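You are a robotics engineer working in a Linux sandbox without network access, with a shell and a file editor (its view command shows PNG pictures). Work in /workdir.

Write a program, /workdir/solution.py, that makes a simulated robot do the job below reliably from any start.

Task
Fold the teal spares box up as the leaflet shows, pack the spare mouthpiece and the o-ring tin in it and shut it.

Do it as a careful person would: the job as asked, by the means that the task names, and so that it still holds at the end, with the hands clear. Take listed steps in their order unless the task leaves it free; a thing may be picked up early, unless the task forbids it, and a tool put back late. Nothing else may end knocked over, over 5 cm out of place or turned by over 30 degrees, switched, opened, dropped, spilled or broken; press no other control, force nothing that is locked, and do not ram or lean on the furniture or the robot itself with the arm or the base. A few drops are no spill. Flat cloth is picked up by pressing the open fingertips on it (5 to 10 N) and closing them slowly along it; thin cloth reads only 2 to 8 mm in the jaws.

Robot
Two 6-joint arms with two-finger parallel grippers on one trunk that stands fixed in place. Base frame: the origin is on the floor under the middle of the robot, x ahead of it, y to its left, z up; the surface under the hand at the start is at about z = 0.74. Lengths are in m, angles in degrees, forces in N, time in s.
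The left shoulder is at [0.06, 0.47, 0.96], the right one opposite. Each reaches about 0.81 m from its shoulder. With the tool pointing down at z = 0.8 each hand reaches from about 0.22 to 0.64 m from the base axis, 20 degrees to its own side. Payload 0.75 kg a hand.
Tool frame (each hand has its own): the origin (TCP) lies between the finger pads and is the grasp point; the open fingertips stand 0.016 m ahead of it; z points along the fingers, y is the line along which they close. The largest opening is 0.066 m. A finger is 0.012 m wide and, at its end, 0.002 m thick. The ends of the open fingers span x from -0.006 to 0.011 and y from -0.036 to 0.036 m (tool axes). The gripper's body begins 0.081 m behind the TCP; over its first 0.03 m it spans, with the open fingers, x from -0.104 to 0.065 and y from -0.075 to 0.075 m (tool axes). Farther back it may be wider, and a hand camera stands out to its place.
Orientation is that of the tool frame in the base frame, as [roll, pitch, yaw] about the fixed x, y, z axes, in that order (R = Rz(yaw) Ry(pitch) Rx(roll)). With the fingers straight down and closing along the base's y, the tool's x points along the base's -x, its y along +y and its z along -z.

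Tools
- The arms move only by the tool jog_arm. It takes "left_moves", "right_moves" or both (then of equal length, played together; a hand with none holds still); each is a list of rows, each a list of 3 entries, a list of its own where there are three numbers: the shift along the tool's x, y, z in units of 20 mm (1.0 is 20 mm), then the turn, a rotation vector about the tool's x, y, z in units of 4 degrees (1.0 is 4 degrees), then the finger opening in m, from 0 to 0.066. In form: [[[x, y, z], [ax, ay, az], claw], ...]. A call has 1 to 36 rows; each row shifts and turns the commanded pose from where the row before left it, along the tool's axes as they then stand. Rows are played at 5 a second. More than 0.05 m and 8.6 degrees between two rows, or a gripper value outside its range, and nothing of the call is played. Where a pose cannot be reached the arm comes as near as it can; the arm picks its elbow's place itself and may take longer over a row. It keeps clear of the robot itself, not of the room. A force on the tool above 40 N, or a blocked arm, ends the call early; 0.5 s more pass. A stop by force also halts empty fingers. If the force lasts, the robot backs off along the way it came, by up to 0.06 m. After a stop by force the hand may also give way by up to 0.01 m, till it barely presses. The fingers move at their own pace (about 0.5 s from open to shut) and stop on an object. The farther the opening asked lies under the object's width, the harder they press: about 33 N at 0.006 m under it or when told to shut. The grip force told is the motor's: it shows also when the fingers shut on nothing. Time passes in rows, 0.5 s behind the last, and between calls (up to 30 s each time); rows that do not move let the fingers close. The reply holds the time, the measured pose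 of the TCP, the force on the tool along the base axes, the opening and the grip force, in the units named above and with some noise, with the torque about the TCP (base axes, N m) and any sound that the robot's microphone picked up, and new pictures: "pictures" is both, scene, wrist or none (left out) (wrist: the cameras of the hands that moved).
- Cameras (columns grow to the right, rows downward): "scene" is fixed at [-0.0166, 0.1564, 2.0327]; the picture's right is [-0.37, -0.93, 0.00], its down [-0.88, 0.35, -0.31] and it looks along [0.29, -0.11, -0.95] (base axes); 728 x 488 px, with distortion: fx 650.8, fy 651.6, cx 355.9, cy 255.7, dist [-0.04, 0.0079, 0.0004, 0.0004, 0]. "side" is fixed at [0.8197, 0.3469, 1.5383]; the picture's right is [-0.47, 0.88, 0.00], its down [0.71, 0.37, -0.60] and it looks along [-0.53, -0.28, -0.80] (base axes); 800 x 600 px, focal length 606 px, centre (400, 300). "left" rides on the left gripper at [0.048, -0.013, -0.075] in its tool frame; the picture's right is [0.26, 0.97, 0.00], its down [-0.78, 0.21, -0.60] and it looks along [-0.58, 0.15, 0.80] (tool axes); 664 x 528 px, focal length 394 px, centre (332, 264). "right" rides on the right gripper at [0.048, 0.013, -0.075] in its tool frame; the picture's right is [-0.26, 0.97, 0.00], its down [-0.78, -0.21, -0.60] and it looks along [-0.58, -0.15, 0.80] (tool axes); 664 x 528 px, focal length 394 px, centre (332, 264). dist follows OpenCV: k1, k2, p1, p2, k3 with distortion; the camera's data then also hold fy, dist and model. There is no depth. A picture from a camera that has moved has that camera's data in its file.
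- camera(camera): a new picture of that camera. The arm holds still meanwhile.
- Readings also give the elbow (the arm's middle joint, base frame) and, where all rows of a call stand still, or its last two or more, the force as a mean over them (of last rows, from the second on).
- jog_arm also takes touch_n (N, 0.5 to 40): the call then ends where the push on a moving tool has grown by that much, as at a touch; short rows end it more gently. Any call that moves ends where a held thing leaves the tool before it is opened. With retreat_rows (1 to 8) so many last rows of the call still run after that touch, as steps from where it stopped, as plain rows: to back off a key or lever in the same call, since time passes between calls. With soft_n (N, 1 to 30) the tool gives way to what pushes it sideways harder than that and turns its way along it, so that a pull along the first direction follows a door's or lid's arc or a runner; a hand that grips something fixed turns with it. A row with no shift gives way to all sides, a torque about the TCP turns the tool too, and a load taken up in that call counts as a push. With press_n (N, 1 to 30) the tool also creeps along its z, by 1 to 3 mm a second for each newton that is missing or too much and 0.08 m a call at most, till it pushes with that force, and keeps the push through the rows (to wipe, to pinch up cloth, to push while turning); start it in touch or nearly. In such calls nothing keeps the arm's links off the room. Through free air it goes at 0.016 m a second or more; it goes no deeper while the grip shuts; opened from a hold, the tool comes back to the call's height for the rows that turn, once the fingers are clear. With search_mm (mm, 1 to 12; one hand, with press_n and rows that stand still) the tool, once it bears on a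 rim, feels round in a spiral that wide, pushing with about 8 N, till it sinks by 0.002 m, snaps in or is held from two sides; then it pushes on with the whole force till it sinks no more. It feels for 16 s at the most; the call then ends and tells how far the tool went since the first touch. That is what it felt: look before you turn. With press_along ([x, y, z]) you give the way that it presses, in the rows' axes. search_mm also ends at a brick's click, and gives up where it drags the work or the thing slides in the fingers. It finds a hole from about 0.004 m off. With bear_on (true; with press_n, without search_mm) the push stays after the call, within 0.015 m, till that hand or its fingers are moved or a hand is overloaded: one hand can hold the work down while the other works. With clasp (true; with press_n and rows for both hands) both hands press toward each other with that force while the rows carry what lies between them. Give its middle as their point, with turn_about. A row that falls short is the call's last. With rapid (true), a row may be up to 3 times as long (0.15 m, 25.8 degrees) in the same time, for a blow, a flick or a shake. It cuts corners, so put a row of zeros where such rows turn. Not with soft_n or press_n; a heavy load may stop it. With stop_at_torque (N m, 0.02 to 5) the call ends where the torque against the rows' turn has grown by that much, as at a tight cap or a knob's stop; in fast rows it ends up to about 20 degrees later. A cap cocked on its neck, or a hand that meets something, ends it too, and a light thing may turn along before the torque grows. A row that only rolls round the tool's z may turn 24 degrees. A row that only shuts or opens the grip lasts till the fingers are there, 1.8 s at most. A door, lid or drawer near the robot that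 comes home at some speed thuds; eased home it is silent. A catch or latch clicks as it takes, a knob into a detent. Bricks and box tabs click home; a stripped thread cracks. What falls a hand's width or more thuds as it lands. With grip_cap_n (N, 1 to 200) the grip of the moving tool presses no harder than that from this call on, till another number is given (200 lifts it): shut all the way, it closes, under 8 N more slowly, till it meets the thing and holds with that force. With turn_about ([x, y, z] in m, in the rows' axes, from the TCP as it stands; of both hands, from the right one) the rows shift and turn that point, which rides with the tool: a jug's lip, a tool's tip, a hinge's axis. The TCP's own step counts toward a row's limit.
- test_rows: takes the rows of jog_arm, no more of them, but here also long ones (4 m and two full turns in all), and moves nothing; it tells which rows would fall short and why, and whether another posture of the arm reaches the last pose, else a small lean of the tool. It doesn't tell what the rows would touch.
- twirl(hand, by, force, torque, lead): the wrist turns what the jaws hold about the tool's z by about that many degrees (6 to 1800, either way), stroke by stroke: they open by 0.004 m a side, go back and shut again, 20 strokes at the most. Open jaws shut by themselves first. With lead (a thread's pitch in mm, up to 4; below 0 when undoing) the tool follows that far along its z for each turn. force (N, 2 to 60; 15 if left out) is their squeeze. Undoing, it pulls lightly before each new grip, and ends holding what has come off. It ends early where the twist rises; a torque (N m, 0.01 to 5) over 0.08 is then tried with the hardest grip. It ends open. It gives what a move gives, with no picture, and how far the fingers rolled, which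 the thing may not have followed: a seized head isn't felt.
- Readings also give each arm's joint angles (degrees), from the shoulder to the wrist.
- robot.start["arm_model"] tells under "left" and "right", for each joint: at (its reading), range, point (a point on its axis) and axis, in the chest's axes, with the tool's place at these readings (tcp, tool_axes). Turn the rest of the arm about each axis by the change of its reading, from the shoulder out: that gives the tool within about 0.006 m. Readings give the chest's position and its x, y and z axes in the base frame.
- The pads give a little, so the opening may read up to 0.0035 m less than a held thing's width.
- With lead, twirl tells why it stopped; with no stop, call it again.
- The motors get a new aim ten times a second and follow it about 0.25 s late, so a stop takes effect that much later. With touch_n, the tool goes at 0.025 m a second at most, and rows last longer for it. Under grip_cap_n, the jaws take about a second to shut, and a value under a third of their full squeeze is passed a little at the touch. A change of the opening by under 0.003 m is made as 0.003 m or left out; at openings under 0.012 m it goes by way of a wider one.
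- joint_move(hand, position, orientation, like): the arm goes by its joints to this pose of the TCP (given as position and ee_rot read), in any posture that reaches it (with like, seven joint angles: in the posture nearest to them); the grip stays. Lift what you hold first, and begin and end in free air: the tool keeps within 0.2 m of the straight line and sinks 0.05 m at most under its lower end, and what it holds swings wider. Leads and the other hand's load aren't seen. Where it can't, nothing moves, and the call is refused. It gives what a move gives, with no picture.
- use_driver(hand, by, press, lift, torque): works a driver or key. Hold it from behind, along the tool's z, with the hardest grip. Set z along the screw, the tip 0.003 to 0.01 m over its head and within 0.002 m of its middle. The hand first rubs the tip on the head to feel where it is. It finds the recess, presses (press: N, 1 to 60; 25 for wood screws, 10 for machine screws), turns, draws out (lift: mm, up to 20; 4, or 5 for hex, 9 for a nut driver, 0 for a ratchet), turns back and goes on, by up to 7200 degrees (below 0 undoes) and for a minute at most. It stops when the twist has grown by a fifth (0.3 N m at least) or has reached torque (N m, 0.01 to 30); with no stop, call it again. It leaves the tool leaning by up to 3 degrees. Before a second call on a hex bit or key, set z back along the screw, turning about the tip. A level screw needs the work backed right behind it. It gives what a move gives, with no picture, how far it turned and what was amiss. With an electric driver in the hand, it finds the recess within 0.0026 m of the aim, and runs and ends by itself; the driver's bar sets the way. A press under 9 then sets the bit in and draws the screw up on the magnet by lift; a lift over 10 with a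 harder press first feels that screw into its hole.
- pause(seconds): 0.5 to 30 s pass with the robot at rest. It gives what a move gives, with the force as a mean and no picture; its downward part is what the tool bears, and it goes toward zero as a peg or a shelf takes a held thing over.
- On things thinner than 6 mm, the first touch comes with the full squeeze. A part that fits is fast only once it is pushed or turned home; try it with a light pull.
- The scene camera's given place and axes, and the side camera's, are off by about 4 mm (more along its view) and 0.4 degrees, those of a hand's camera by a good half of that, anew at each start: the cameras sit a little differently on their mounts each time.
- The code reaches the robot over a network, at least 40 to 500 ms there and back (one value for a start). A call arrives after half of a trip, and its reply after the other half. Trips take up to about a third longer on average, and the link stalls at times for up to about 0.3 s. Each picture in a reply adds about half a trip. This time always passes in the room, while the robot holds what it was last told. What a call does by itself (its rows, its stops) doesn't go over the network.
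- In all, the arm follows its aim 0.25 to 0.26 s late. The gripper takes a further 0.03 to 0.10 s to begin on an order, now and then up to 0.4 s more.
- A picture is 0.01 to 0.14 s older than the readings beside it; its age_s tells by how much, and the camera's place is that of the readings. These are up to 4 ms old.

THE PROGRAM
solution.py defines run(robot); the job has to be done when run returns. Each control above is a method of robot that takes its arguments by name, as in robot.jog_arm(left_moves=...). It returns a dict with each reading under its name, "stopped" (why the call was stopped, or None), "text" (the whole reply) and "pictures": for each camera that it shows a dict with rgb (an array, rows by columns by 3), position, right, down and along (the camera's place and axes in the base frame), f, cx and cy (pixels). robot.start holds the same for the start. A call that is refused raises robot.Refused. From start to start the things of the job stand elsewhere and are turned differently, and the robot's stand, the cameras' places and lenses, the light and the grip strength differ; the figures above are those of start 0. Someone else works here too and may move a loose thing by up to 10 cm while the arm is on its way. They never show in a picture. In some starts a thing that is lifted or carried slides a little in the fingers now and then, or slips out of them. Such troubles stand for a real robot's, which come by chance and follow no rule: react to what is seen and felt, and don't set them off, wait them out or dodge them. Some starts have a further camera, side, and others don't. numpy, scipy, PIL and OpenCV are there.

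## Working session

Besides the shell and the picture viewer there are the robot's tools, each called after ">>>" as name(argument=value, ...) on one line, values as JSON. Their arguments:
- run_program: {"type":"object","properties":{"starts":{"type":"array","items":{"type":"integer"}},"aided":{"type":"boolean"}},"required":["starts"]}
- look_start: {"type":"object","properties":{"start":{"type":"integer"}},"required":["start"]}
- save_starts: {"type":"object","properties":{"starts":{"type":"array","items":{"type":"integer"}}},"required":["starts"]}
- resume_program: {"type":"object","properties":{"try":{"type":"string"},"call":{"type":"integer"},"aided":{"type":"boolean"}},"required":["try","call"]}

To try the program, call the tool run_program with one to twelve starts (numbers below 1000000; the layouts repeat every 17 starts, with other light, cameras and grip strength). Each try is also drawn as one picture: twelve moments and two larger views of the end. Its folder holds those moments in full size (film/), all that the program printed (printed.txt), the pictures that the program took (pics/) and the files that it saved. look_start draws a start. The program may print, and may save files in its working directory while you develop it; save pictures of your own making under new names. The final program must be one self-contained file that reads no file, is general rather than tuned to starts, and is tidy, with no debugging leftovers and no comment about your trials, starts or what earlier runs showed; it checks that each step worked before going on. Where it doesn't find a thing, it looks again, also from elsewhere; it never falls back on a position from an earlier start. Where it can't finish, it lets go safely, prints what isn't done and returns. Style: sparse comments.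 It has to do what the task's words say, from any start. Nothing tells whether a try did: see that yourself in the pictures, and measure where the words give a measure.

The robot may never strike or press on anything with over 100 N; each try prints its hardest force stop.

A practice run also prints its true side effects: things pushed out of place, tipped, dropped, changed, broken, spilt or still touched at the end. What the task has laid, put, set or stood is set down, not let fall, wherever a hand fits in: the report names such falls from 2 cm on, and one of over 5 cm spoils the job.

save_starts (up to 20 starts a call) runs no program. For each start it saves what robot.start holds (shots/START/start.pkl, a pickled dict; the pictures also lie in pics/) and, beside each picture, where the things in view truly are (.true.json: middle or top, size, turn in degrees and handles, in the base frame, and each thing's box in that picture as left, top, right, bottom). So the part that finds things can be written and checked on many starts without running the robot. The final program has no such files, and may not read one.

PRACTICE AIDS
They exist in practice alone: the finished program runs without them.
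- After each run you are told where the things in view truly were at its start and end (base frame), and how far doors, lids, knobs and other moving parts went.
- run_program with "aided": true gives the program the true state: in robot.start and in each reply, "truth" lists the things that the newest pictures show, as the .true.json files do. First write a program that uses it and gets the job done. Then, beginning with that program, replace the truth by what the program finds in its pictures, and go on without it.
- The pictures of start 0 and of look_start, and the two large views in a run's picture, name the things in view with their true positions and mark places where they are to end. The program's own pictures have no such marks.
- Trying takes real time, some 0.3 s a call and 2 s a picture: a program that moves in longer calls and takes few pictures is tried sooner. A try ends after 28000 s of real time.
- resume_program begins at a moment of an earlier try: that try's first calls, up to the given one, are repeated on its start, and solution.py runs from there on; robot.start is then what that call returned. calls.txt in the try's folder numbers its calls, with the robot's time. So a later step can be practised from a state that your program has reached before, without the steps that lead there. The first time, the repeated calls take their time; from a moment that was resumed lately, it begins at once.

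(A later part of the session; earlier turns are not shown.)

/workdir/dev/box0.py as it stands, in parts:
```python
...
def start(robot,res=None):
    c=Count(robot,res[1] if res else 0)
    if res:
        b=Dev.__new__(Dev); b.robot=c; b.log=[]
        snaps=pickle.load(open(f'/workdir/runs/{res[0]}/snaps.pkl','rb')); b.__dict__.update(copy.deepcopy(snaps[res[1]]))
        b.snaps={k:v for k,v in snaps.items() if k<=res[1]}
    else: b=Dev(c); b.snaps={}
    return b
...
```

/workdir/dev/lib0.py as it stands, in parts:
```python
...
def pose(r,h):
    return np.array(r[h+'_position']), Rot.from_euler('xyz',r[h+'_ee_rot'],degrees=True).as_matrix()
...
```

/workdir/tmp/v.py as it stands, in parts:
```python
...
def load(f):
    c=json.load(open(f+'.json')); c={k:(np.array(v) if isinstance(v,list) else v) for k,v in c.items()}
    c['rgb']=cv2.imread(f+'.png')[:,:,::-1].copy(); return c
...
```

```bash
cd /workdir; cat dev/box0.py; cat dev/e4.py
```

```text
import cv2
from scipy.optimize import least_squares
from scipy.ndimage import map_coordinates
TABLE=0.74; CARD=0.0016
def _panels():
    P={'base':(None,(0,0),(1,0),[(-81,-59.6),(81,-59.6),(81,59.6),(-81,59.6)]),
     'front wall':('base',(0,-59.6),(-1,0),[(-79.4,-59.6),(79.4,-59.6),(79.4,-113.7),(-79.4,-113.7)]),
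     'wall top':('front wall',(0,-113.7),(-1,0),[(-78.6,-113.7),(78.6,-113.7),(78.6,-118.3),(-78.6,-118.3)]),
     'inner wall':('wall top',(0,-118.3),(-1,0),[(-78.6,-118.3),(78.6,-118.3),(75.7,-171.5),(63,-171.5),(63,-173.4),(27,-173.4),(27,-171.5),(-27,-171.5),(-27,-173.4),(-63,-173.4),(-63,-171.5),(-75.7,-171.5)]),
     'back wall':('base',(0,59.6),(1,0),[(-79.4,59.6),(79.4,59.6),(79.4,113.7),(-79.4,113.7)]),
     'lid':('back wall',(0,113.7),(1,0),[(-77.5,113.7),(77.5,113.7),(77.5,225.5),(-77.5,225.5)]),
     'lid flap':('lid',(0,225.5),(1,0),[(-73,225.5),(73,225.5),(61.4,271.7),(-61.4,271.7)])}
    for n,s in(('right',1),('left',-1)):
        m=lambda q:[(s*u,v) for u,v in q]
        P[n+' side']=('base',(81*s,0),(0,-s),m([(81,-58),(135,-58),(135,58),(81,58)]))
        P[n+' front ear']=(n+' side',(0,-57.2),(-1,0),m([(82.5,-57.2),(133.5,-57.2),(133.5,-97.5),(123.5,-117.8),(82.5,-117.8)]))
        P[n+' back ear']=(n+' side',(0,57.2),(1,0),m([(82.5,57.2),(133.5,57.2),(133.5,95.4),(123.5,115.4),(82.5,115.4)]))
        P[n+' lid wing']=('lid',(77.5*s,0),(0,-s),m([(77.5,118),(87.9,120.2),(100.4,130),(112.9,147.3),(124.3,169.4),(124.3,202),(77.5,220.7)]))
    return {n:(p,np.r_[c,0]/1000,np.r_[a,0.],np.c_[np.array(o,float)/1000,np.zeros(len(o))]) for n,(p,c,a,o) in P.items()}
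PANELS=_panels()
def frames(st):
    F={}
    for n,(par,c,a,o) in PANELS.items():
        if par is None: F[n]=(rotz(st['yaw']),np.array([st['x'],st['y'],TABLE+CARD/2])); continue
        R,t=F[par];Q=Rot.from_rotvec(a*np.radians(st.get(n,0))).as_matrix()
        F[n]=(R@Q,t+R@(c-Q@c))
    return F
def camR(c): return np.c_[c['right'],c['down'],c['along']]
def project(c,P):
    q=(np.asarray(P,float)-c['position'])@camR(c)
    z=np.maximum(q[...,2],1e-3);x=q[...,0]/z;y=q[...,1]/z
    if 'dist' in c:
        k1,k2,p1,p2,k3=c['dist'];r2=x*x+y*y;k=1+r2*(k1+r2*(k2+r2*k3))
        x,y=x*k+2*p1*x*y+p2*(r2+2*x*x),y*k+p1*(r2+2*y*y)+2*p2*x*y
    return np.stack([c['f']*x+c['cx'],c.get('fy',c['f'])*y+c['cy']],-1)
def moved(c,x,about):
    c=dict(c);Q=Rot.from_rotvec(x[3:]).as_matrix()
    c['position']=about+Q@(c['position']-about)+x[:3]
    for k in('right','down','along'): c[k]=Q@c[k]
    return c
def samples(st,step=0.004):
    F=frames(st);A=[];D=[]
    for n,(par,c,a,o) in PANELS.items():
        R,t=F[n]
        for p,q in zip(o,np.roll(o,-1,0)):
            L=np.linalg.norm(q-p);k=int(L/step)
            if k<2: continue
            A.append((p+np.outer((np.arange(k)+.5)/k,q-p))@R.T+t);D.append(np.tile(R@(q-p)/L,(k,1)))
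    return np.vstack(A),np.vstack(D)
def mask(c,st):
    m=np.zeros(c['rgb'].shape[:2],np.uint8);F=frames(st)
    for n,(par,_,a,o) in PANELS.items():
        P=o@F[n][0].T+F[n][1]
        P=np.vstack([p+np.outer(np.arange(12)/12,q-p) for p,q in zip(P,np.roll(P,-1,0))])
        P=P[(P-c['position'])@c['along']>0.01]
        if len(P)>2: cv2.fillPoly(m,[np.round((project(c,P)-.5)*16).astype(np.int32)],1,shift=4)
    return m
def hand_error(c,tcp,st,x0=None):
    f=c['rgb'].astype(np.float32);R_=f[...,0];G=(f[...,1]+f[...,2])/2
    T=(G-R_)/(G+20);Lm=f.max(2);thr=0.25*np.median(Lm[T>0.25])+10
    P,D=samples(st);P=P+[0,0,0.0004];x=np.zeros(6) if x0 is None else x0.copy();H,W=T.shape
    for rad in((45,30,20,12,8,5,3) if x0 is None else (20,12,8,5,3)):
        cc=moved(c,x,tcp);m=mask(cc,st).astype(np.float32)
        p=project(cc,P);d=project(cc,P+D*1e-4)-p;N=np.c_[d[:,1],-d[:,0]]/np.linalg.norm(d,axis=1)[:,None]
        at=lambda I,q:map_coordinates(I,[q[...,1]-.5,q[...,0]-.5],order=1,cval=np.nan)
        w=max(4,rad/2)
        a=np.mean([at(m,p+N*k) for k in(3,w,w+4)],0);b=np.mean([at(m,p-N*k) for k in(3,w,w+4)],0)
        ok=(abs(a-b)>0.95)&((P-cc['position'])@cc['along']>0.02);N=N*np.sign(b-a)[:,None]
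        k=np.arange(-rad-3,rad+3.1,.5);q=p[ok,None]+k[None,:,None]*N[ok,None]
        t=at(T,q);l=at(Lm,q);g=np.nan_to_num(t[:,:-12]-t[:,12:]);g[(l[:,12:]<thr*1.8)|(t[:,12:]>0.15)|(l[:,:-12]<thr)]=0
        i=g.argmax(1);good=g.max(1)>0.2
        r=at(R_,q);J=i[:,None]+np.arange(13);r=np.take_along_axis(r,J,1);wt=np.clip(np.diff(r,axis=1),0,None)**2
        e=(wt*(k[J[:,:-1]]+.25)).sum(1)/(wt.sum(1)+1e-9)
        Pg=P[ok][good];Ng=N[ok][good];tg=p[ok][good]+Ng*e[good,None]
        res=lambda x:np.r_[((project(moved(c,x,tcp),Pg)-tg)*Ng).sum(1),x/[.008,.008,.008,.07,.07,.07]*(max(1,rad/4))]
        s=least_squares(res,x,loss='soft_l1',f_scale=max(.4,rad/8),x_scale=[.01]*3+[.05]*3);x=s.x
    cov=np.linalg.inv(s.jac.T@s.jac)
    return x,len(Pg),np.median(abs(s.fun[:-6])) if len(Pg) else 9,cov
def draw(c,st,col=(255,0,0)):
    im=c['rgb'].copy();P,D=samples(st,0.002);P=P[(P-c['position'])@c['along']>0.02]
    for p in project(c,P):
        if abs(p).max()<2000: cv2.circle(im,tuple(np.round((p-.5)*16).astype(int)),10,col,-1,cv2.LINE_AA,4)
    return im
def true_state(T,st=None):
    st=dict(st or {})
    for n,t in T.items():
        if n in PANELS: st[n]=t['now']
    if '' in T:
        A=[];B=[];s0=dict(st,x=0,y=0,yaw=0);F=frames(s0)
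        PIV={'front wall':(0,-59.6),'back wall':(0,59.6),'left side':(-81,0),'right side':(81,0),'lid':(0,113.7),'lid flap':(0,225.5),'wall top':(0,-113.7),'inner wall':(0,-118.3),'left lid wing':(-77.5,170.1),'right lid wing':(77.5,170.1)}
        for n,q in PIV.items():
            if n in T: A.append(F[n][0]@np.r_[q,0]/1000+F[n][1]);B.append(T[n]['pivot'])
        A.append([0,0,0]);B.append(T['']['centre']);A=np.array(A)[:,:2];B=np.array(B)[:,:2]
        A0=A-A.mean(0);B0=B-B.mean(0);y0=np.radians(T['']['yaw'])
        a=np.arctan2((A0[:,0]*B0[:,1]-A0[:,1]*B0[:,0]).sum()+1e-3*np.sin(y0),(A0*B0).sum()+1e-3*np.cos(y0))
        st['yaw']=np.degrees(a);st['x'],st['y']=B.mean(0)-rotz(st['yaw'])[:2,:2]@A.mean(0);st['tilt']=T[''].get('tilt',0);st['z']=T['']['centre'][2]
    return st
SHORT={'left side':'LS','right side':'RS','left front ear':'LF','right front ear':'RF','left back ear':'LB','right back ear':'RB','front wall':'FW','wall top':'WT','inner wall':'IW','back wall':'BW','lid':'LID','left lid wing':'LW','right lid wing':'RW','lid flap':'FL'}
def show(st):
    return '[%.1f %.1f yaw %.1f z%.0f t%s] '%(st['x']*1000,st['y']*1000,st['yaw'],st.get('z',0)*1000,st.get('tilt',0))+' '.join('%s %.0f'%(s,st[n]) for n,s in SHORT.items() if abs(st.get(n,0))>0.5)
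class Dev(Bot):
    def __init__(s,robot):
        super().__init__(robot); s.st=true_state(s.truth()); s.err={h:np.zeros(6) for h in HANDS}; s.seen=set()
    def W(s,u,v,w=0): return np.array([s.st['x'],s.st['y'],TABLE])+rotz(s.st['yaw'])@np.array([u,v,w])/1000
    def V(s,u,v,w): return rotz(s.st['yaw'])@unit([u,v,w])
    def state(s,cam='side',tag=''):
        r=s.robot.camera(camera=cam); s.st=true_state(s.truth(r),s.st); print('  ##',tag,show(s.st)); return r
    def cal(s,h):
        r=s.robot.camera(camera=h); s.st=true_state(s.truth(r),s.st); c=r['pictures'][h]; p,R=pose(s.r,h)
        x,n,e,sd=hand_error(c,p,s.st,s.err[h] if h in s.seen else None); s.err[h]=x; s.seen.add(h)
        print('  cal',h,np.round(x[:3]*1000,1),np.round(np.degrees(x[3:]),2),n,'%.2f'%e,'sd',np.round(np.sqrt(np.diag(sd))[:3]*1000,1),show(s.st))
        s.log.append(dict(h=h,x=x,n=n,e=e,sd=sd,r={k:v for k,v in s.r.items() if k not in('pictures','truth')},cmd=s.cmd[h],st=dict(s.st)))
        return moved(c,x,p)
    def tip(s,h,P,R,g,side=0):
        # command that puts the given fingertip (side -1, 0, +1 along tool y) at P with true orientation R
        x=s.err[h];p=P-R@np.array([0.0042,side*g/2,0.016])
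        return p-x[:3],Rot.from_rotvec(-x[3:]).as_matrix()@R,g
    def where(s,h,side=0):
        p,R=pose(s.r,h);x=s.err[h];R=Rot.from_rotvec(x[3:]).as_matrix()@R
        P=p+x[:3]+R@np.array([0.0042,side*s.r[h+'_opening']/2,0.016])
        return np.round(rotz(s.st['yaw']).T@(P-s.W(0,0,0))*1000,1)
    def tell(s,h,side=0,cam=None,tag=''):
        if cam:
            r=s.robot.camera(camera=cam); s.st=true_state(s.truth(r),s.st)
        F=rotz(s.st['yaw']).T@np.array(s.r[h+'_wrist_force'])
        print(tag,h[0],s.where(h,side),'F',np.round(F).astype(int),'o%.1f'%(s.r[h+'_opening']*1000),show(s.st) if cam else '')
import copy,os
class Count:
    def __init__(s,robot,n=0): s._r=robot; s.n=n; s.start=robot.start; s.Refused=robot.Refused; s.hook=None
    def __getattr__(s,k):
        f=getattr(s._r,k)
        def g(**kw):
            s.n+=1
            if s.hook: s.hook(s.n-1)
            return f(**kw)
        return g
KEEP=('cmd','g','err','st','seen','r')
def start(robot,res=None):
    c=Count(robot,res[1] if res else 0)
    if res:
        b=Dev.__new__(Dev); b.robot=c; b.log=[]
        snaps=pickle.load(open(f'/workdir/runs/{res[0]}/snaps.pkl','rb')); b.__dict__.update(copy.deepcopy(snaps[res[1]]))
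        b.snaps={k:v for k,v in snaps.items() if k<=res[1]}
    else: b=Dev(c); b.snaps={}
    return b
def mark(b,tag=''):
    d={k:getattr(b,k) for k in KEEP}; d['r']={k:v for k,v in b.r.items() if k not in('pictures','truth')}
    b.snaps[b.robot.n]=copy.deepcopy(d); pickle.dump(b.snaps,open('snaps.pkl','wb')); print('MARK',tag,b.robot.n)
def run(robot):
    b=start(robot)
    b.state('scene')
    RL=frame(b.V(0,-1,-1.1),y=b.V(-1,0,0))
    b.go(left=b.tip('left',b.W(0,40,70),RL,0.066)); b.cal('left')
    b.go(left=[b.tip('left',b.W(-40,0+k,w),RL,0.066) for w,k in ((20,0),(5,0),(-4,3),(-12,6),(-22,10))],n=2); b.tell('left',0,'scene')
    RR=rot(b.V(0,1,0),10)@frame(b.V(0,1,-1.2),y=b.V(-1,0,0))
    S=-1
    b.go(right=b.tip('right',b.W(145,-60,60),RR,0.066,S)); b.cal('right')
    b.go(right=[b.tip('right',b.W(141,-15,w),RR,0.066,S) for w in (15,0)],n=2); b.cal('right')
    def arc(a,r): return b.tip('right',b.W(81+r*np.cos(np.radians(a)),-15,r*np.sin(np.radians(a))),RR,0.066,S)
    for u,w in((132,1),(123,2),(121,8),(119,16),(116,24),(112,30),(107,36)):
        b.go(right=b.tip('right',b.W(u,-15,w),RR,0.066,S),n=2); b.tell('right',S,'side',(round(u),round(w)))
    b.go(right=[b.tip('right',b.W(u,-15,w),RR,0.066,S) for u,w in((140,45),(145,10))]); b.tell('right',S,'side','free')
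    b.go(right=[b.tip('right',b.W(u,-15,w),RR,0.066,S) for u,w in((140,3),(125,3),(112,15))]); b.tell('right',S,'side','under')
    mark(b)
    for a,dwell in ((100,0),(100,0),(100,30),(140,0),(140,30),(170,0),(185,0),(185,20),(100,0)):
        b.go(right=[arc(k,40) for k in range(30,a+1,5)][::-2][::-1])
        if dwell: b.robot.pause(seconds=dwell)
        b.tell('right',S,'side',(a,dwell))
        b.go(right=[arc(k,40) for k in range(a,19,-10)]); b.tell('right',S,'side','   back')
    b.save()
```

View /workdir/start0/pics/000_scene.png

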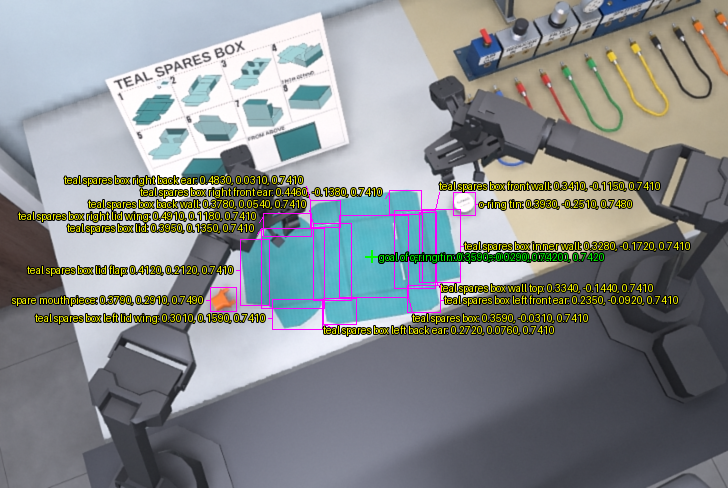

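View /workdir/start0/pics/000_side.png

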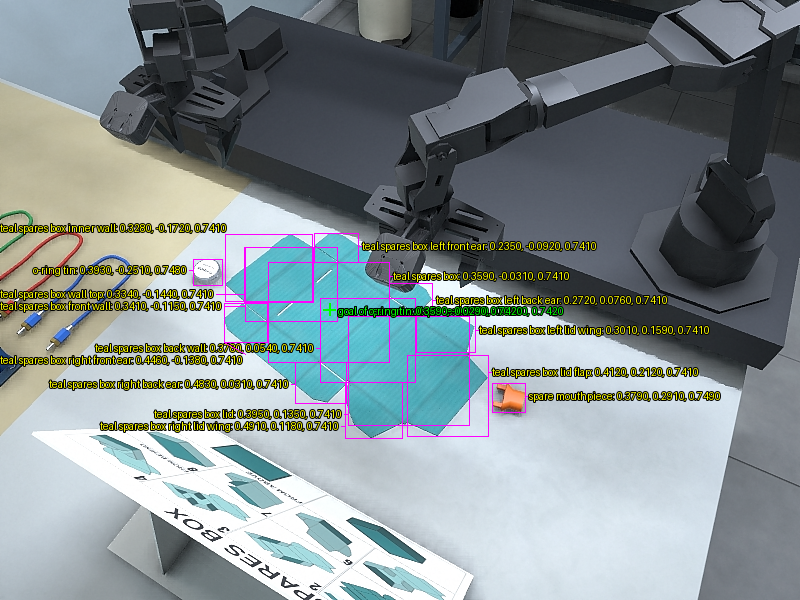

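```bash
cd /workdir
cat > dev/arm.py <<'E'
from collections import namedtuple

import cv2
import numpy as np
from scipy.ndimage import map_coordinates
from scipy.spatial.transform import Rotation

# Lengths are in mm and angles in degrees; metres appear only at the robot's interface.
HANDS = ('left', 'right')
TABLE = 740.0
OPEN = 66.0
Pose = namedtuple('Pose', 'p R gap')


class Failed(Exception):
    pass


def unit(v):
    v = np.asarray(v, float)
    return v / np.linalg.norm(v)


def turn(axis, angle):
    return Rotation.from_rotvec(unit(axis) * angle, degrees=True).as_matrix()


def cos(a):
    return np.cos(np.radians(a))


def sin(a):
    return np.sin(np.radians(a))


X, Y, Z = np.eye(3)


def aim(heading, dip, roll=0.0):
    """Fingers pointing along a heading and dipping; at roll 0 the camera is underneath."""
    return turn(Z, heading) @ turn(Y, dip + 90) @ turn(Z, roll)


def tip(point, R, gap=0.0, finger=0, across=4.2):
    """The pose that puts a fingertip (-1, +1 along tool y; 0: their middle) at a point."""
    return Pose(np.asarray(point, float) - R @ [across, finger * gap / 2, 16.0], R, gap)


# ---------------------------------------------------------------- arms

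UPPER, FORE, HAND, CRANK = 305.9, 300.0, 199.7, 11.3


class Arm:
    """Kinematics of one arm, with the errors of its readings and its joint friction."""

    def __init__(self, name):
        self.name = name
        self.side = 1 if name == 'left' else -1
        self.shoulder = np.array([60.0, 470.0 * self.side, 960.0])
        self.error = np.zeros(12)
        self.lead = np.array([[0.29, 0.45, 0.58, 0.3, 0.05, 0.45],
                              [-0.29, -0.9, -0.42, -0.3, -0.4, -0.45]])
        self.slack = np.zeros(6)
        self.command = self.goal = self.joints = self.read = None

    def inverse(self, p, R):
        w = p - HAND * R[:, 2] - self.shoulder
        d = np.linalg.norm(w)
        if d > UPPER + FORE - 2:
            raise Failed('the %s hand cannot reach' % self.name)
        heading, rise = np.degrees([np.arctan2(w[1], w[0]), np.arcsin(w[2] / d)])
        a = np.degrees(np.arccos((UPPER ** 2 + d * d - FORE ** 2) / (2 * UPPER * d)))
        b = np.degrees(np.arccos((FORE ** 2 + d * d - UPPER ** 2) / (2 * FORE * d)))
        M = aim(heading, b - rise).T @ R
        wrist = np.degrees([np.arctan2(M[1, 2], M[0, 2]), np.arccos(np.clip(M[2, 2], -1, 1)),
                            np.arctan2(M[2, 1], -M[2, 0])])
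        return np.r_[-self.side * heading, 90 - rise - a - CRANK, a + b + CRANK, wrist]

    def forward(self, q):
        heading = -self.side * q[0]
        upper, fore = aim(heading, q[1] + CRANK - 90), aim(heading, q[1] + q[2] - 90)
        R = fore @ Rotation.from_euler('ZYZ', q[3:], degrees=True).as_matrix()
        return self.shoulder + UPPER * upper[:, 2] + FORE * fore[:, 2] + HAND * R[:, 2], R

    def true_pose(self, q, error=None):
        e = self.error if error is None else error
        p, R = self.forward(q + e[:6])
        return p + R @ e[6:9] + e[9:], R

    def joints_for(self, pose):
        e = self.error
        return self.inverse(pose.p - pose.R @ e[6:9] - e[9:], pose.R) - e[:6]

    def take(self, reply):
        p = 1000 * np.array(reply[self.name + '_position'])
        R = Rotation.from_euler('xyz', reply[self.name + '_ee_rot'], degrees=True).as_matrix()
        self.read = Pose(p, R, 1000 * reply[self.name + '_opening'])
        self.force = np.array(reply[self.name + '_wrist_force'])

    def here(self):
        return Pose(*self.true_pose(self.inverse(*self.read[:2])), self.read.gap)

    def restart(self):
        self.command = self.read[:2]
        self.joints = self.inverse(*self.command)
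        self.goal = self.here()._replace(gap=(self.goal or self.read).gap)
        self.slack[:] = 0

    def row(self, pose):
        """The jog row to a true pose; each joint's aim leads by its friction."""
        q = self.joints_for(pose)
        self.slack = np.clip(self.slack + (q - self.joints) / 0.1, -1, 1)
        lead = self.lead.mean(0) + self.slack * (self.lead[0] - self.lead[1]) / 2
        p0, R0 = self.command
        p, R = self.command = self.forward(q + lead)
        self.joints, self.goal = q, pose
        spin = Rotation.from_matrix(R0.T @ R).as_rotvec(degrees=True)
        return [(R0.T @ (p - p0) / 20).tolist(), (spin / 4).tolist(), float(np.clip(pose.gap, 0, OPEN)) / 1000]


def between(a, b, t):
    spin = Rotation.from_matrix(a.R.T @ b.R).as_rotvec()
    return Pose(a.p + t * (b.p - a.p), a.R @ Rotation.from_rotvec(t * spin).as_matrix(), a.gap + t * (b.gap - a.gap))


class Motion:
    def __init__(self, robot):
        self.robot = robot
        self.arms = {h: Arm(h) for h in HANDS}
        self.take(robot.start)
        for arm in self.arms.values():
            arm.restart()

    def take(self, reply):
        self.reply = reply
        for arm in self.arms.values():
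            arm.take(reply)

    def play(self, paths):
        count = len(next(iter(paths.values())))
        for i in range(0, count, 36):
            rows = {h + '_moves': [self.arms[h].row(p) for p in path[i:i + 36]] for h, path in paths.items()}
            self.take(self.robot.jog_arm(**rows))
            if self.reply['stopped']:
                print('STOPPED', self.reply['stopped'])
                for h in paths:
                    self.arms[h].restart()
                return False
        return True

    def move(self, step=25.0, rows=1, **ways):
        """Straight lines through the given true poses, both hands in time with each other."""
        ways = {h: [w] if isinstance(w, Pose) else w for h, w in ways.items()}
        paths = {h: [] for h in ways}
        last = {h: self.arms[h].goal for h in ways}
        for k in range(max(map(len, ways.values()))):
            target = {h: way[min(k, len(way) - 1)] for h, way in ways.items()}
            n = rows
            for h, b in target.items():
                angle = np.degrees(Rotation.from_matrix(last[h].R.T @ b.R).magnitude())
                n = max(n, int(np.ceil(max(np.linalg.norm(b.p - last[h].p) / step, angle / 6) - 1e-6)))
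            for h, b in target.items():
                paths[h] += [between(last[h], b, (i + 1) / n) for i in range(n)]
            last = target
        return self.play(paths)

    def swing(self, **targets):
        """Through free air, by the joints."""
        ends = {h: (self.arms[h].joints, self.arms[h].joints_for(t)) for h, t in targets.items()}
        n = 1 + int(max(np.max(abs(b - a) / [4, 4, 4, 8, 6, 8]) for a, b in ends.values()))
        return self.move(step=36, **{
            h: [Pose(*self.arms[h].true_pose(a + (b - a) * (k + 1) / n), targets[h].gap) for k in range(n)]
            for h, (a, b) in ends.items()})
E
python3 - <<'E'
exec(open('/workdir/dev/arm.py').read())
import importlib.util,sys
ns={}
exec(open('/workdir/dev/lib0.py').read(),ns)
for h in HANDS:
    a=Arm(h)
    for q in ([43.7,20.1,77.8,0.1,83.4,43.4],[30,35,60,40,50,-70],[50,10,90,-60,30,120]):
        q=np.array(q,float)
        p,R=a.forward(q); p2,R2,_=ns['fk'](h,q)
        print(h,np.round(p-p2*1000,3),np.round(abs(R-R2).max(),4),np.round(a.inverse(p,R)-q,4), np.round(a.inverse(p2*1000,R2),2))
print(aim(90,50))
E
cat tmp/an1.py | head -60; sed -n 1,12p runs/009_start0/calls.txt
```

```text
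left [ 0. -0.  0.] 0.0 [ 0. -0. -0. -0.  0.  0.] [43.7 20.1 77.8  0.1 83.4 43.4]
left [0. 0. 0.] 0.0 [-0. -0.  0.  0. -0. -0.] [ 30.  35.  60.  40.  50. -70.]
left [-0. -0.  0.] 0.0 [-0. -0.  0.  0. -0. -0.] [ 50.  10.  90. -60.  30. 120.]
right [0. 0. 0.] 0.0 [ 0. -0. -0. -0.  0.  0.] [43.7 20.1 77.8  0.1 83.4 43.4]
right [-0. -0.  0.] 0.0 [-0. -0.  0.  0. -0. -0.] [ 30.  35.  60.  40.  50. -70.]
right [-0.  0.  0.] 0.0 [-0. -0.  0.  0. -0. -0.] [ 50.  10.  90. -60.  30. 120.]
[[-0.     -1.      0.    ]
 [-0.766   0.      0.6428]
 [-0.6428  0.     -0.766 ]]
exec(open('/workdir/dev/lib0.py').read())
from scipy.optimize import least_squares
for h in HANDS:
    E=[];T=[];DQ=[];Q=[]
    for s in (0,6,14):
        M=[m for m in pickle.load(open(f'runs/009_start{s}/moves.pkl','rb')) if m[0]==h];prev=None
        for _,c,r in M:
            qc=ik(h,*c)[1];qm=ik(h,*pose(r,h))[1];J=fk(h,qm)[2]
            tau=J.T@np.r_[r[h+'_wrist_force'],r[h+'_torque']]
            if prev is not None and abs(qm-qc).max()<5: E.append(qm-qc);T.append(tau);DQ.append(qc-prev);Q.append(qm)
            prev=qc
    E,T,DQ,Q=map(np.array,(E,T,DQ,Q));print(h,len(E))
    for j in range(6):
        k=np.polyfit(np.radians(E[:,j]),T[:,j],1);res=T[:,j]-np.polyval(k,np.radians(E[:,j]))
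        big=abs(DQ[:,j])>1.5
        print(j,'kp %.1f off %.2f res %.2f'%(k[0],k[1],res.std()),'| err when +: %.2f+-%.2f  -: %.2f+-%.2f'%(E[big&(DQ[:,j]>0),j].mean(),E[big&(DQ[:,j]>0),j].std(),E[big&(DQ[:,j]<0),j].mean(),E[big&(DQ[:,j]<0),j].std()),'| tau +: %.2f+-%.2f -: %.2f+-%.2f'%(T[big&(DQ[:,j]>0),j].mean(),T[big&(DQ[:,j]>0),j].std(),T[big&(DQ[:,j]<0),j].mean(),T[big&(DQ[:,j]<0),j].std()))
for s in (0,6,14):
  L=pickle.load(open(f'runs/009_start{s}/log.pkl','rb'))
  for h in HANDS:
    D=[l for l in L if l['h']==h and l['n']>40 and l['e']<0.25]
    def pred(z,l,mode):
        q=ik(h,*pose(l['r'],h))[1];p,R,J=fk(h,q)
        p2,R2,_=fk(h,q+z[:6]*(mode&1))
        if mode&2: p2=p2+R2@z[6:9]/1000;R2=R2@Rot.from_rotvec(np.radians(z[9:12])).as_matrix()
        if mode&4: p2=p2+z[12:15]/1000
        return np.r_[p2-p,Rot.from_matrix(R2@R.T).as_rotvec()]
    for mode in (1,2,3,7):
        def res(z):
            o=[]
            for l in D:
                W=np.linalg.cholesky(np.linalg.inv(l['sd']*0.25+np.diag([.0005]*3+[.002]*3)**2)).T
                o.append(W@(pred(z,l,mode)-l['x']))
            return np.r_[np.concatenate(o),z*0.1]
        f=least_squares(res,np.zeros(15),loss='soft_l1');R=np.array([pred(f.x,l,mode)-l['x'] for l in D])
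        print(s,h,len(D),mode,'%.0f'%f.cost,np.round(f.x,1),'mad',np.round(np.median(abs(R),0)*([1000]*3+[57.3]*3),1))
1 0.1 s camera
2 2.1 s jog_arm
3 6.0 s jog_arm
4 6.1 s camera
5 7.5 s jog_arm
6 8.7 s jog_arm
7 10.1 s jog_arm
8 12.3 s jog_arm
9 12.3 s camera
10 13.8 s jog_arm
11 15.3 s jog_arm
12 16.7 s jog_arm
```

```bash
cd /workdir; cat start0/pics/000_left.json | head -60 | tr -d ' \n'; echo; python3 - <<'E'
import json,glob,pickle
import numpy as np
for s in range(17):
    T=json.load(open(glob.glob(f'shots/{s}/pics/*scene.true.json')[0] if glob.glob(f'shots/{s}/pics/*scene.true.json') else glob.glob(f'shots/{s}/*scene*.true.json')[0]))
    T=T['things'] if isinstance(T,dict) else T
    if s==0:
        for t in T: print(str(t)[:260])
    d={t['name']:t for t in T}
    b=d['teal spares box']; l=[t for n,t in d.items() if 'leaf' in n or 'instr' in n]
    print(s,b['centre'],b['yaw'],[(t['centre'],t['yaw']) for t in l])
st=pickle.load(open('shots/0/start.pkl','rb')); print({k:(v if k!='rgb' else v.shape) for k,v in st['pictures']['left'].items()})
E
```

```text
{"position":[0.3405,0.1442,1.0557],"right":[-0.2511,0.9677,0.0193],"down":[0.7872,0.1925,0.5859],"along":[0.5633,0.1623,-0.8102],"f":394.2,"cx":332.0,"cy":264.0,"age_s":0.037}
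{'name': 'teal spares box', 'centre': [0.359, -0.031, 0.741], 'size': [0.162, 0.119, 0.002], 'yaw': -12.0, 'tilt': 0, 'foot_top_z': [0.74, 0.742], 'box': [339, 215, 408, 297]}
{'name': 'spare mouthpiece', 'centre': [0.379, 0.291, 0.749], 'size': [0.044, 0.042, 0.018], 'yaw': 10.0, 'tilt': 0, 'foot_top_z': [0.74, 0.758], 'box': [210, 287, 236, 311]}
{'name': 'teal spares box inside', 'top': [0.359, -0.029, 0.742], 'size': [0.136, 0.086], 'yaw': -12.0}
{'name': 'o-ring tin', 'centre': [0.393, -0.251, 0.748], 'size': [0.045, 0.045, 0.017], 'yaw': -88.0, 'tilt': 0, 'foot_top_z': [0.74, 0.757], 'box': [453, 192, 475, 215]}
{'name': 'teal spares box lid', 'centre': [0.395, 0.135, 0.741], 'moves': 'turns', 'axis': [0.98, -0.21, 0.0], 'pivot': [0.383, 0.08, 0.741], 'now': -0.0, 'shut_open': [90.0, 0.0], 'box': [261, 228, 324, 308]}
{'name': 'teal spares box lid flap', 'centre': [0.412, 0.212, 0.741], 'handles': [[0.416, 0.228, 0.741]], 'moves': 'turns', 'axis': [0.98, -0.21, 0.0], 'pivot': [0.407, 0.19, 0.741], 'now': -0.0, 'shut_open': [90.0, 0.0], 'box': [240, 239, 269, 305]}
{'name': 'teal spares box left lid wing', 'centre': [0.301, 0.159, 0.741], 'handles': [[0.285, 0.177, 0.741]], 'moves': 'turns', 'axis': [0.21, 0.98, 0.0], 'pivot': [0.32, 0.152, 0.741], 'now': 0.0, 'shut_open': [90.0, 0.0], 'box': [272, 299, 322, 329]}
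{'name': 'teal spares box back wall', 'centre': [0.378, 0.054, 0.741], 'moves': 'turns', 'axis': [0.98, -0.21, 0.0], 'pivot': [0.372, 0.028, 0.741], 'now': -0.0, 'shut_open': [90.0, 0.0], 'box': [313, 223, 351, 300]}
{'name': 'teal spares box right lid wing', 'centre': [0.491, 0.118, 0.741], 'handles': [[0.513, 0.127, 0.741]], 'moves': 'turns', 'axis': [-0.21, -0.98, 0.0], 'pivot': [0.471, 0.119, 0.741], 'now': 0.0, 'shut_open': [90.0, 0.0], 'box': [263, 213, 311, 236]}
{'name': 'teal spares box inner wall', 'centre': [0.328, -0.172, 0.741], 'handles': [[0.324, -0.191, 0.741]], 'moves': 'turns', 'axis': [-0.98, 0.21, 0.0], 'pivot': [0.334, -0.146, 0.741], 'now': -0.0, 'shut_open': [90.0, 0.0], 'box': [422, 209, 460, 282]}
{'name': 'teal spares box wall top', 'centre': [0.334, -0.144, 0.741], 'moves': 'turns', 'axis': [-0.98, 0.21, 0.0], 'pivot': [0.335, -0.141, 0.741], 'now': -0.0, 'shut_open': [90.0, 0.0], 'box': [419, 212, 436, 282]}
{'name': 'teal spares box left back ear', 'centre': [0.272, 0.076, 0.741], 'handles': [[0.288, 0.096, 0.741]], 'moves': 'turns', 'axis': [0.98, -0.21, 0.0], 'pivot': [0.265, 0.048, 0.741], 'now': 0.0, 'shut_open': [90.0, 0.0], 'box': [323, 298, 356, 324]}
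{'name': 'teal spares box front wall', 'centre': [0.341, -0.115, 0.741], 'moves': 'turns', 'axis': [-0.98, 0.21, 0.0], 'pivot': [0.346, -0.089, 0.741], 'now': -0.0, 'shut_open': [90.0, 0.0], 'box': [394, 210, 435, 288]}
{'name': 'teal spares box right front ear', 'centre': [0.446, -0.138, 0.741], 'handles': [[0.437, -0.159, 0.741]], 'moves': 'turns', 'axis': [-0.98, 0.21, 0.0], 'pivot': [0.453, -0.109, 0.741], 'now': -0.0, 'shut_open': [90.0, 0.0], 'box': [389, 190, 421, 214]
{'name': 'teal spares box right back ear', 'centre': [0.483, 0.031, 0.741], 'handles': [[0.483, 0.053, 0.741]], 'moves': 'turns', 'axis': [0.98, -0.21, 0.0], 'pivot': [0.477, 0.002, 0.741], 'now': 0.0, 'shut_open': [90.0, 0.0], 'box': [310, 200, 340, 227]}
{'name': 'teal spares box left front ear', 'centre': [0.235, -0.092, 0.741], 'handles': [[0.241, -0.117, 0.741]], 'moves': 'turns', 'axis': [-0.98, 0.21, 0.0], 'pivot': [0.241, -0.063, 0.741], 'now': -0.0, 'shut_open': [90.0, 0.0], 'box': [407, 285, 440, 312]}
0 [0.359, -0.031, 0.741] -12.0 []
1 [0.298, 0.014, 0.741] 23.0 []
2 [0.277, 0.1, 0.741] -23.0 []
3 [0.377, -0.002, 0.741] 25.0 []
4 [0.404, 0.055, 0.741] -15.0 []
5 [0.323, 0.05, 0.741] 28.0 []
6 [0.371, -0.112, 0.741] 0.0 []
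7 [0.384, 0.059, 0.741] -34.0 []
8 [0.478, -0.002, 0.741] -10.0 []
9 [0.304, 0.042, 0.741] 7.0 [([0.622, 0.147, 0.873], -81.0)]
10 [0.425, -0.092, 0.741] -12.0 []
11 [0.389, -0.123, 0.741] -1.0 []
12 [0.297, -0.043, 0.741] 15.0 [([0.619, -0.101, 0.873], -98.0)]
13 [0.41, -0.109, 0.741] 21.0 []
14 [0.396, -0.089, 0.741] 9.0 []
15 [0.435, -0.048, 0.741] 20.0 []
16 [0.336, -0.025, 0.741] -3.0 [([0.64, 0.107, 0.873], -98.0)]
{'position': array([0.3405, 0.1442, 1.0557]), 'right': array([-0.2511,  0.9677,  0.0193]), 'down': array([0.7872, 0.1925, 0.5859]), 'along': array([ 0.5633,  0.1623, -0.8102]), 'f': 394.2, 'cx': 332.0, 'cy': 264.0, 'age_s': 0.037, 'rgb': (528, 664, 3)}
```

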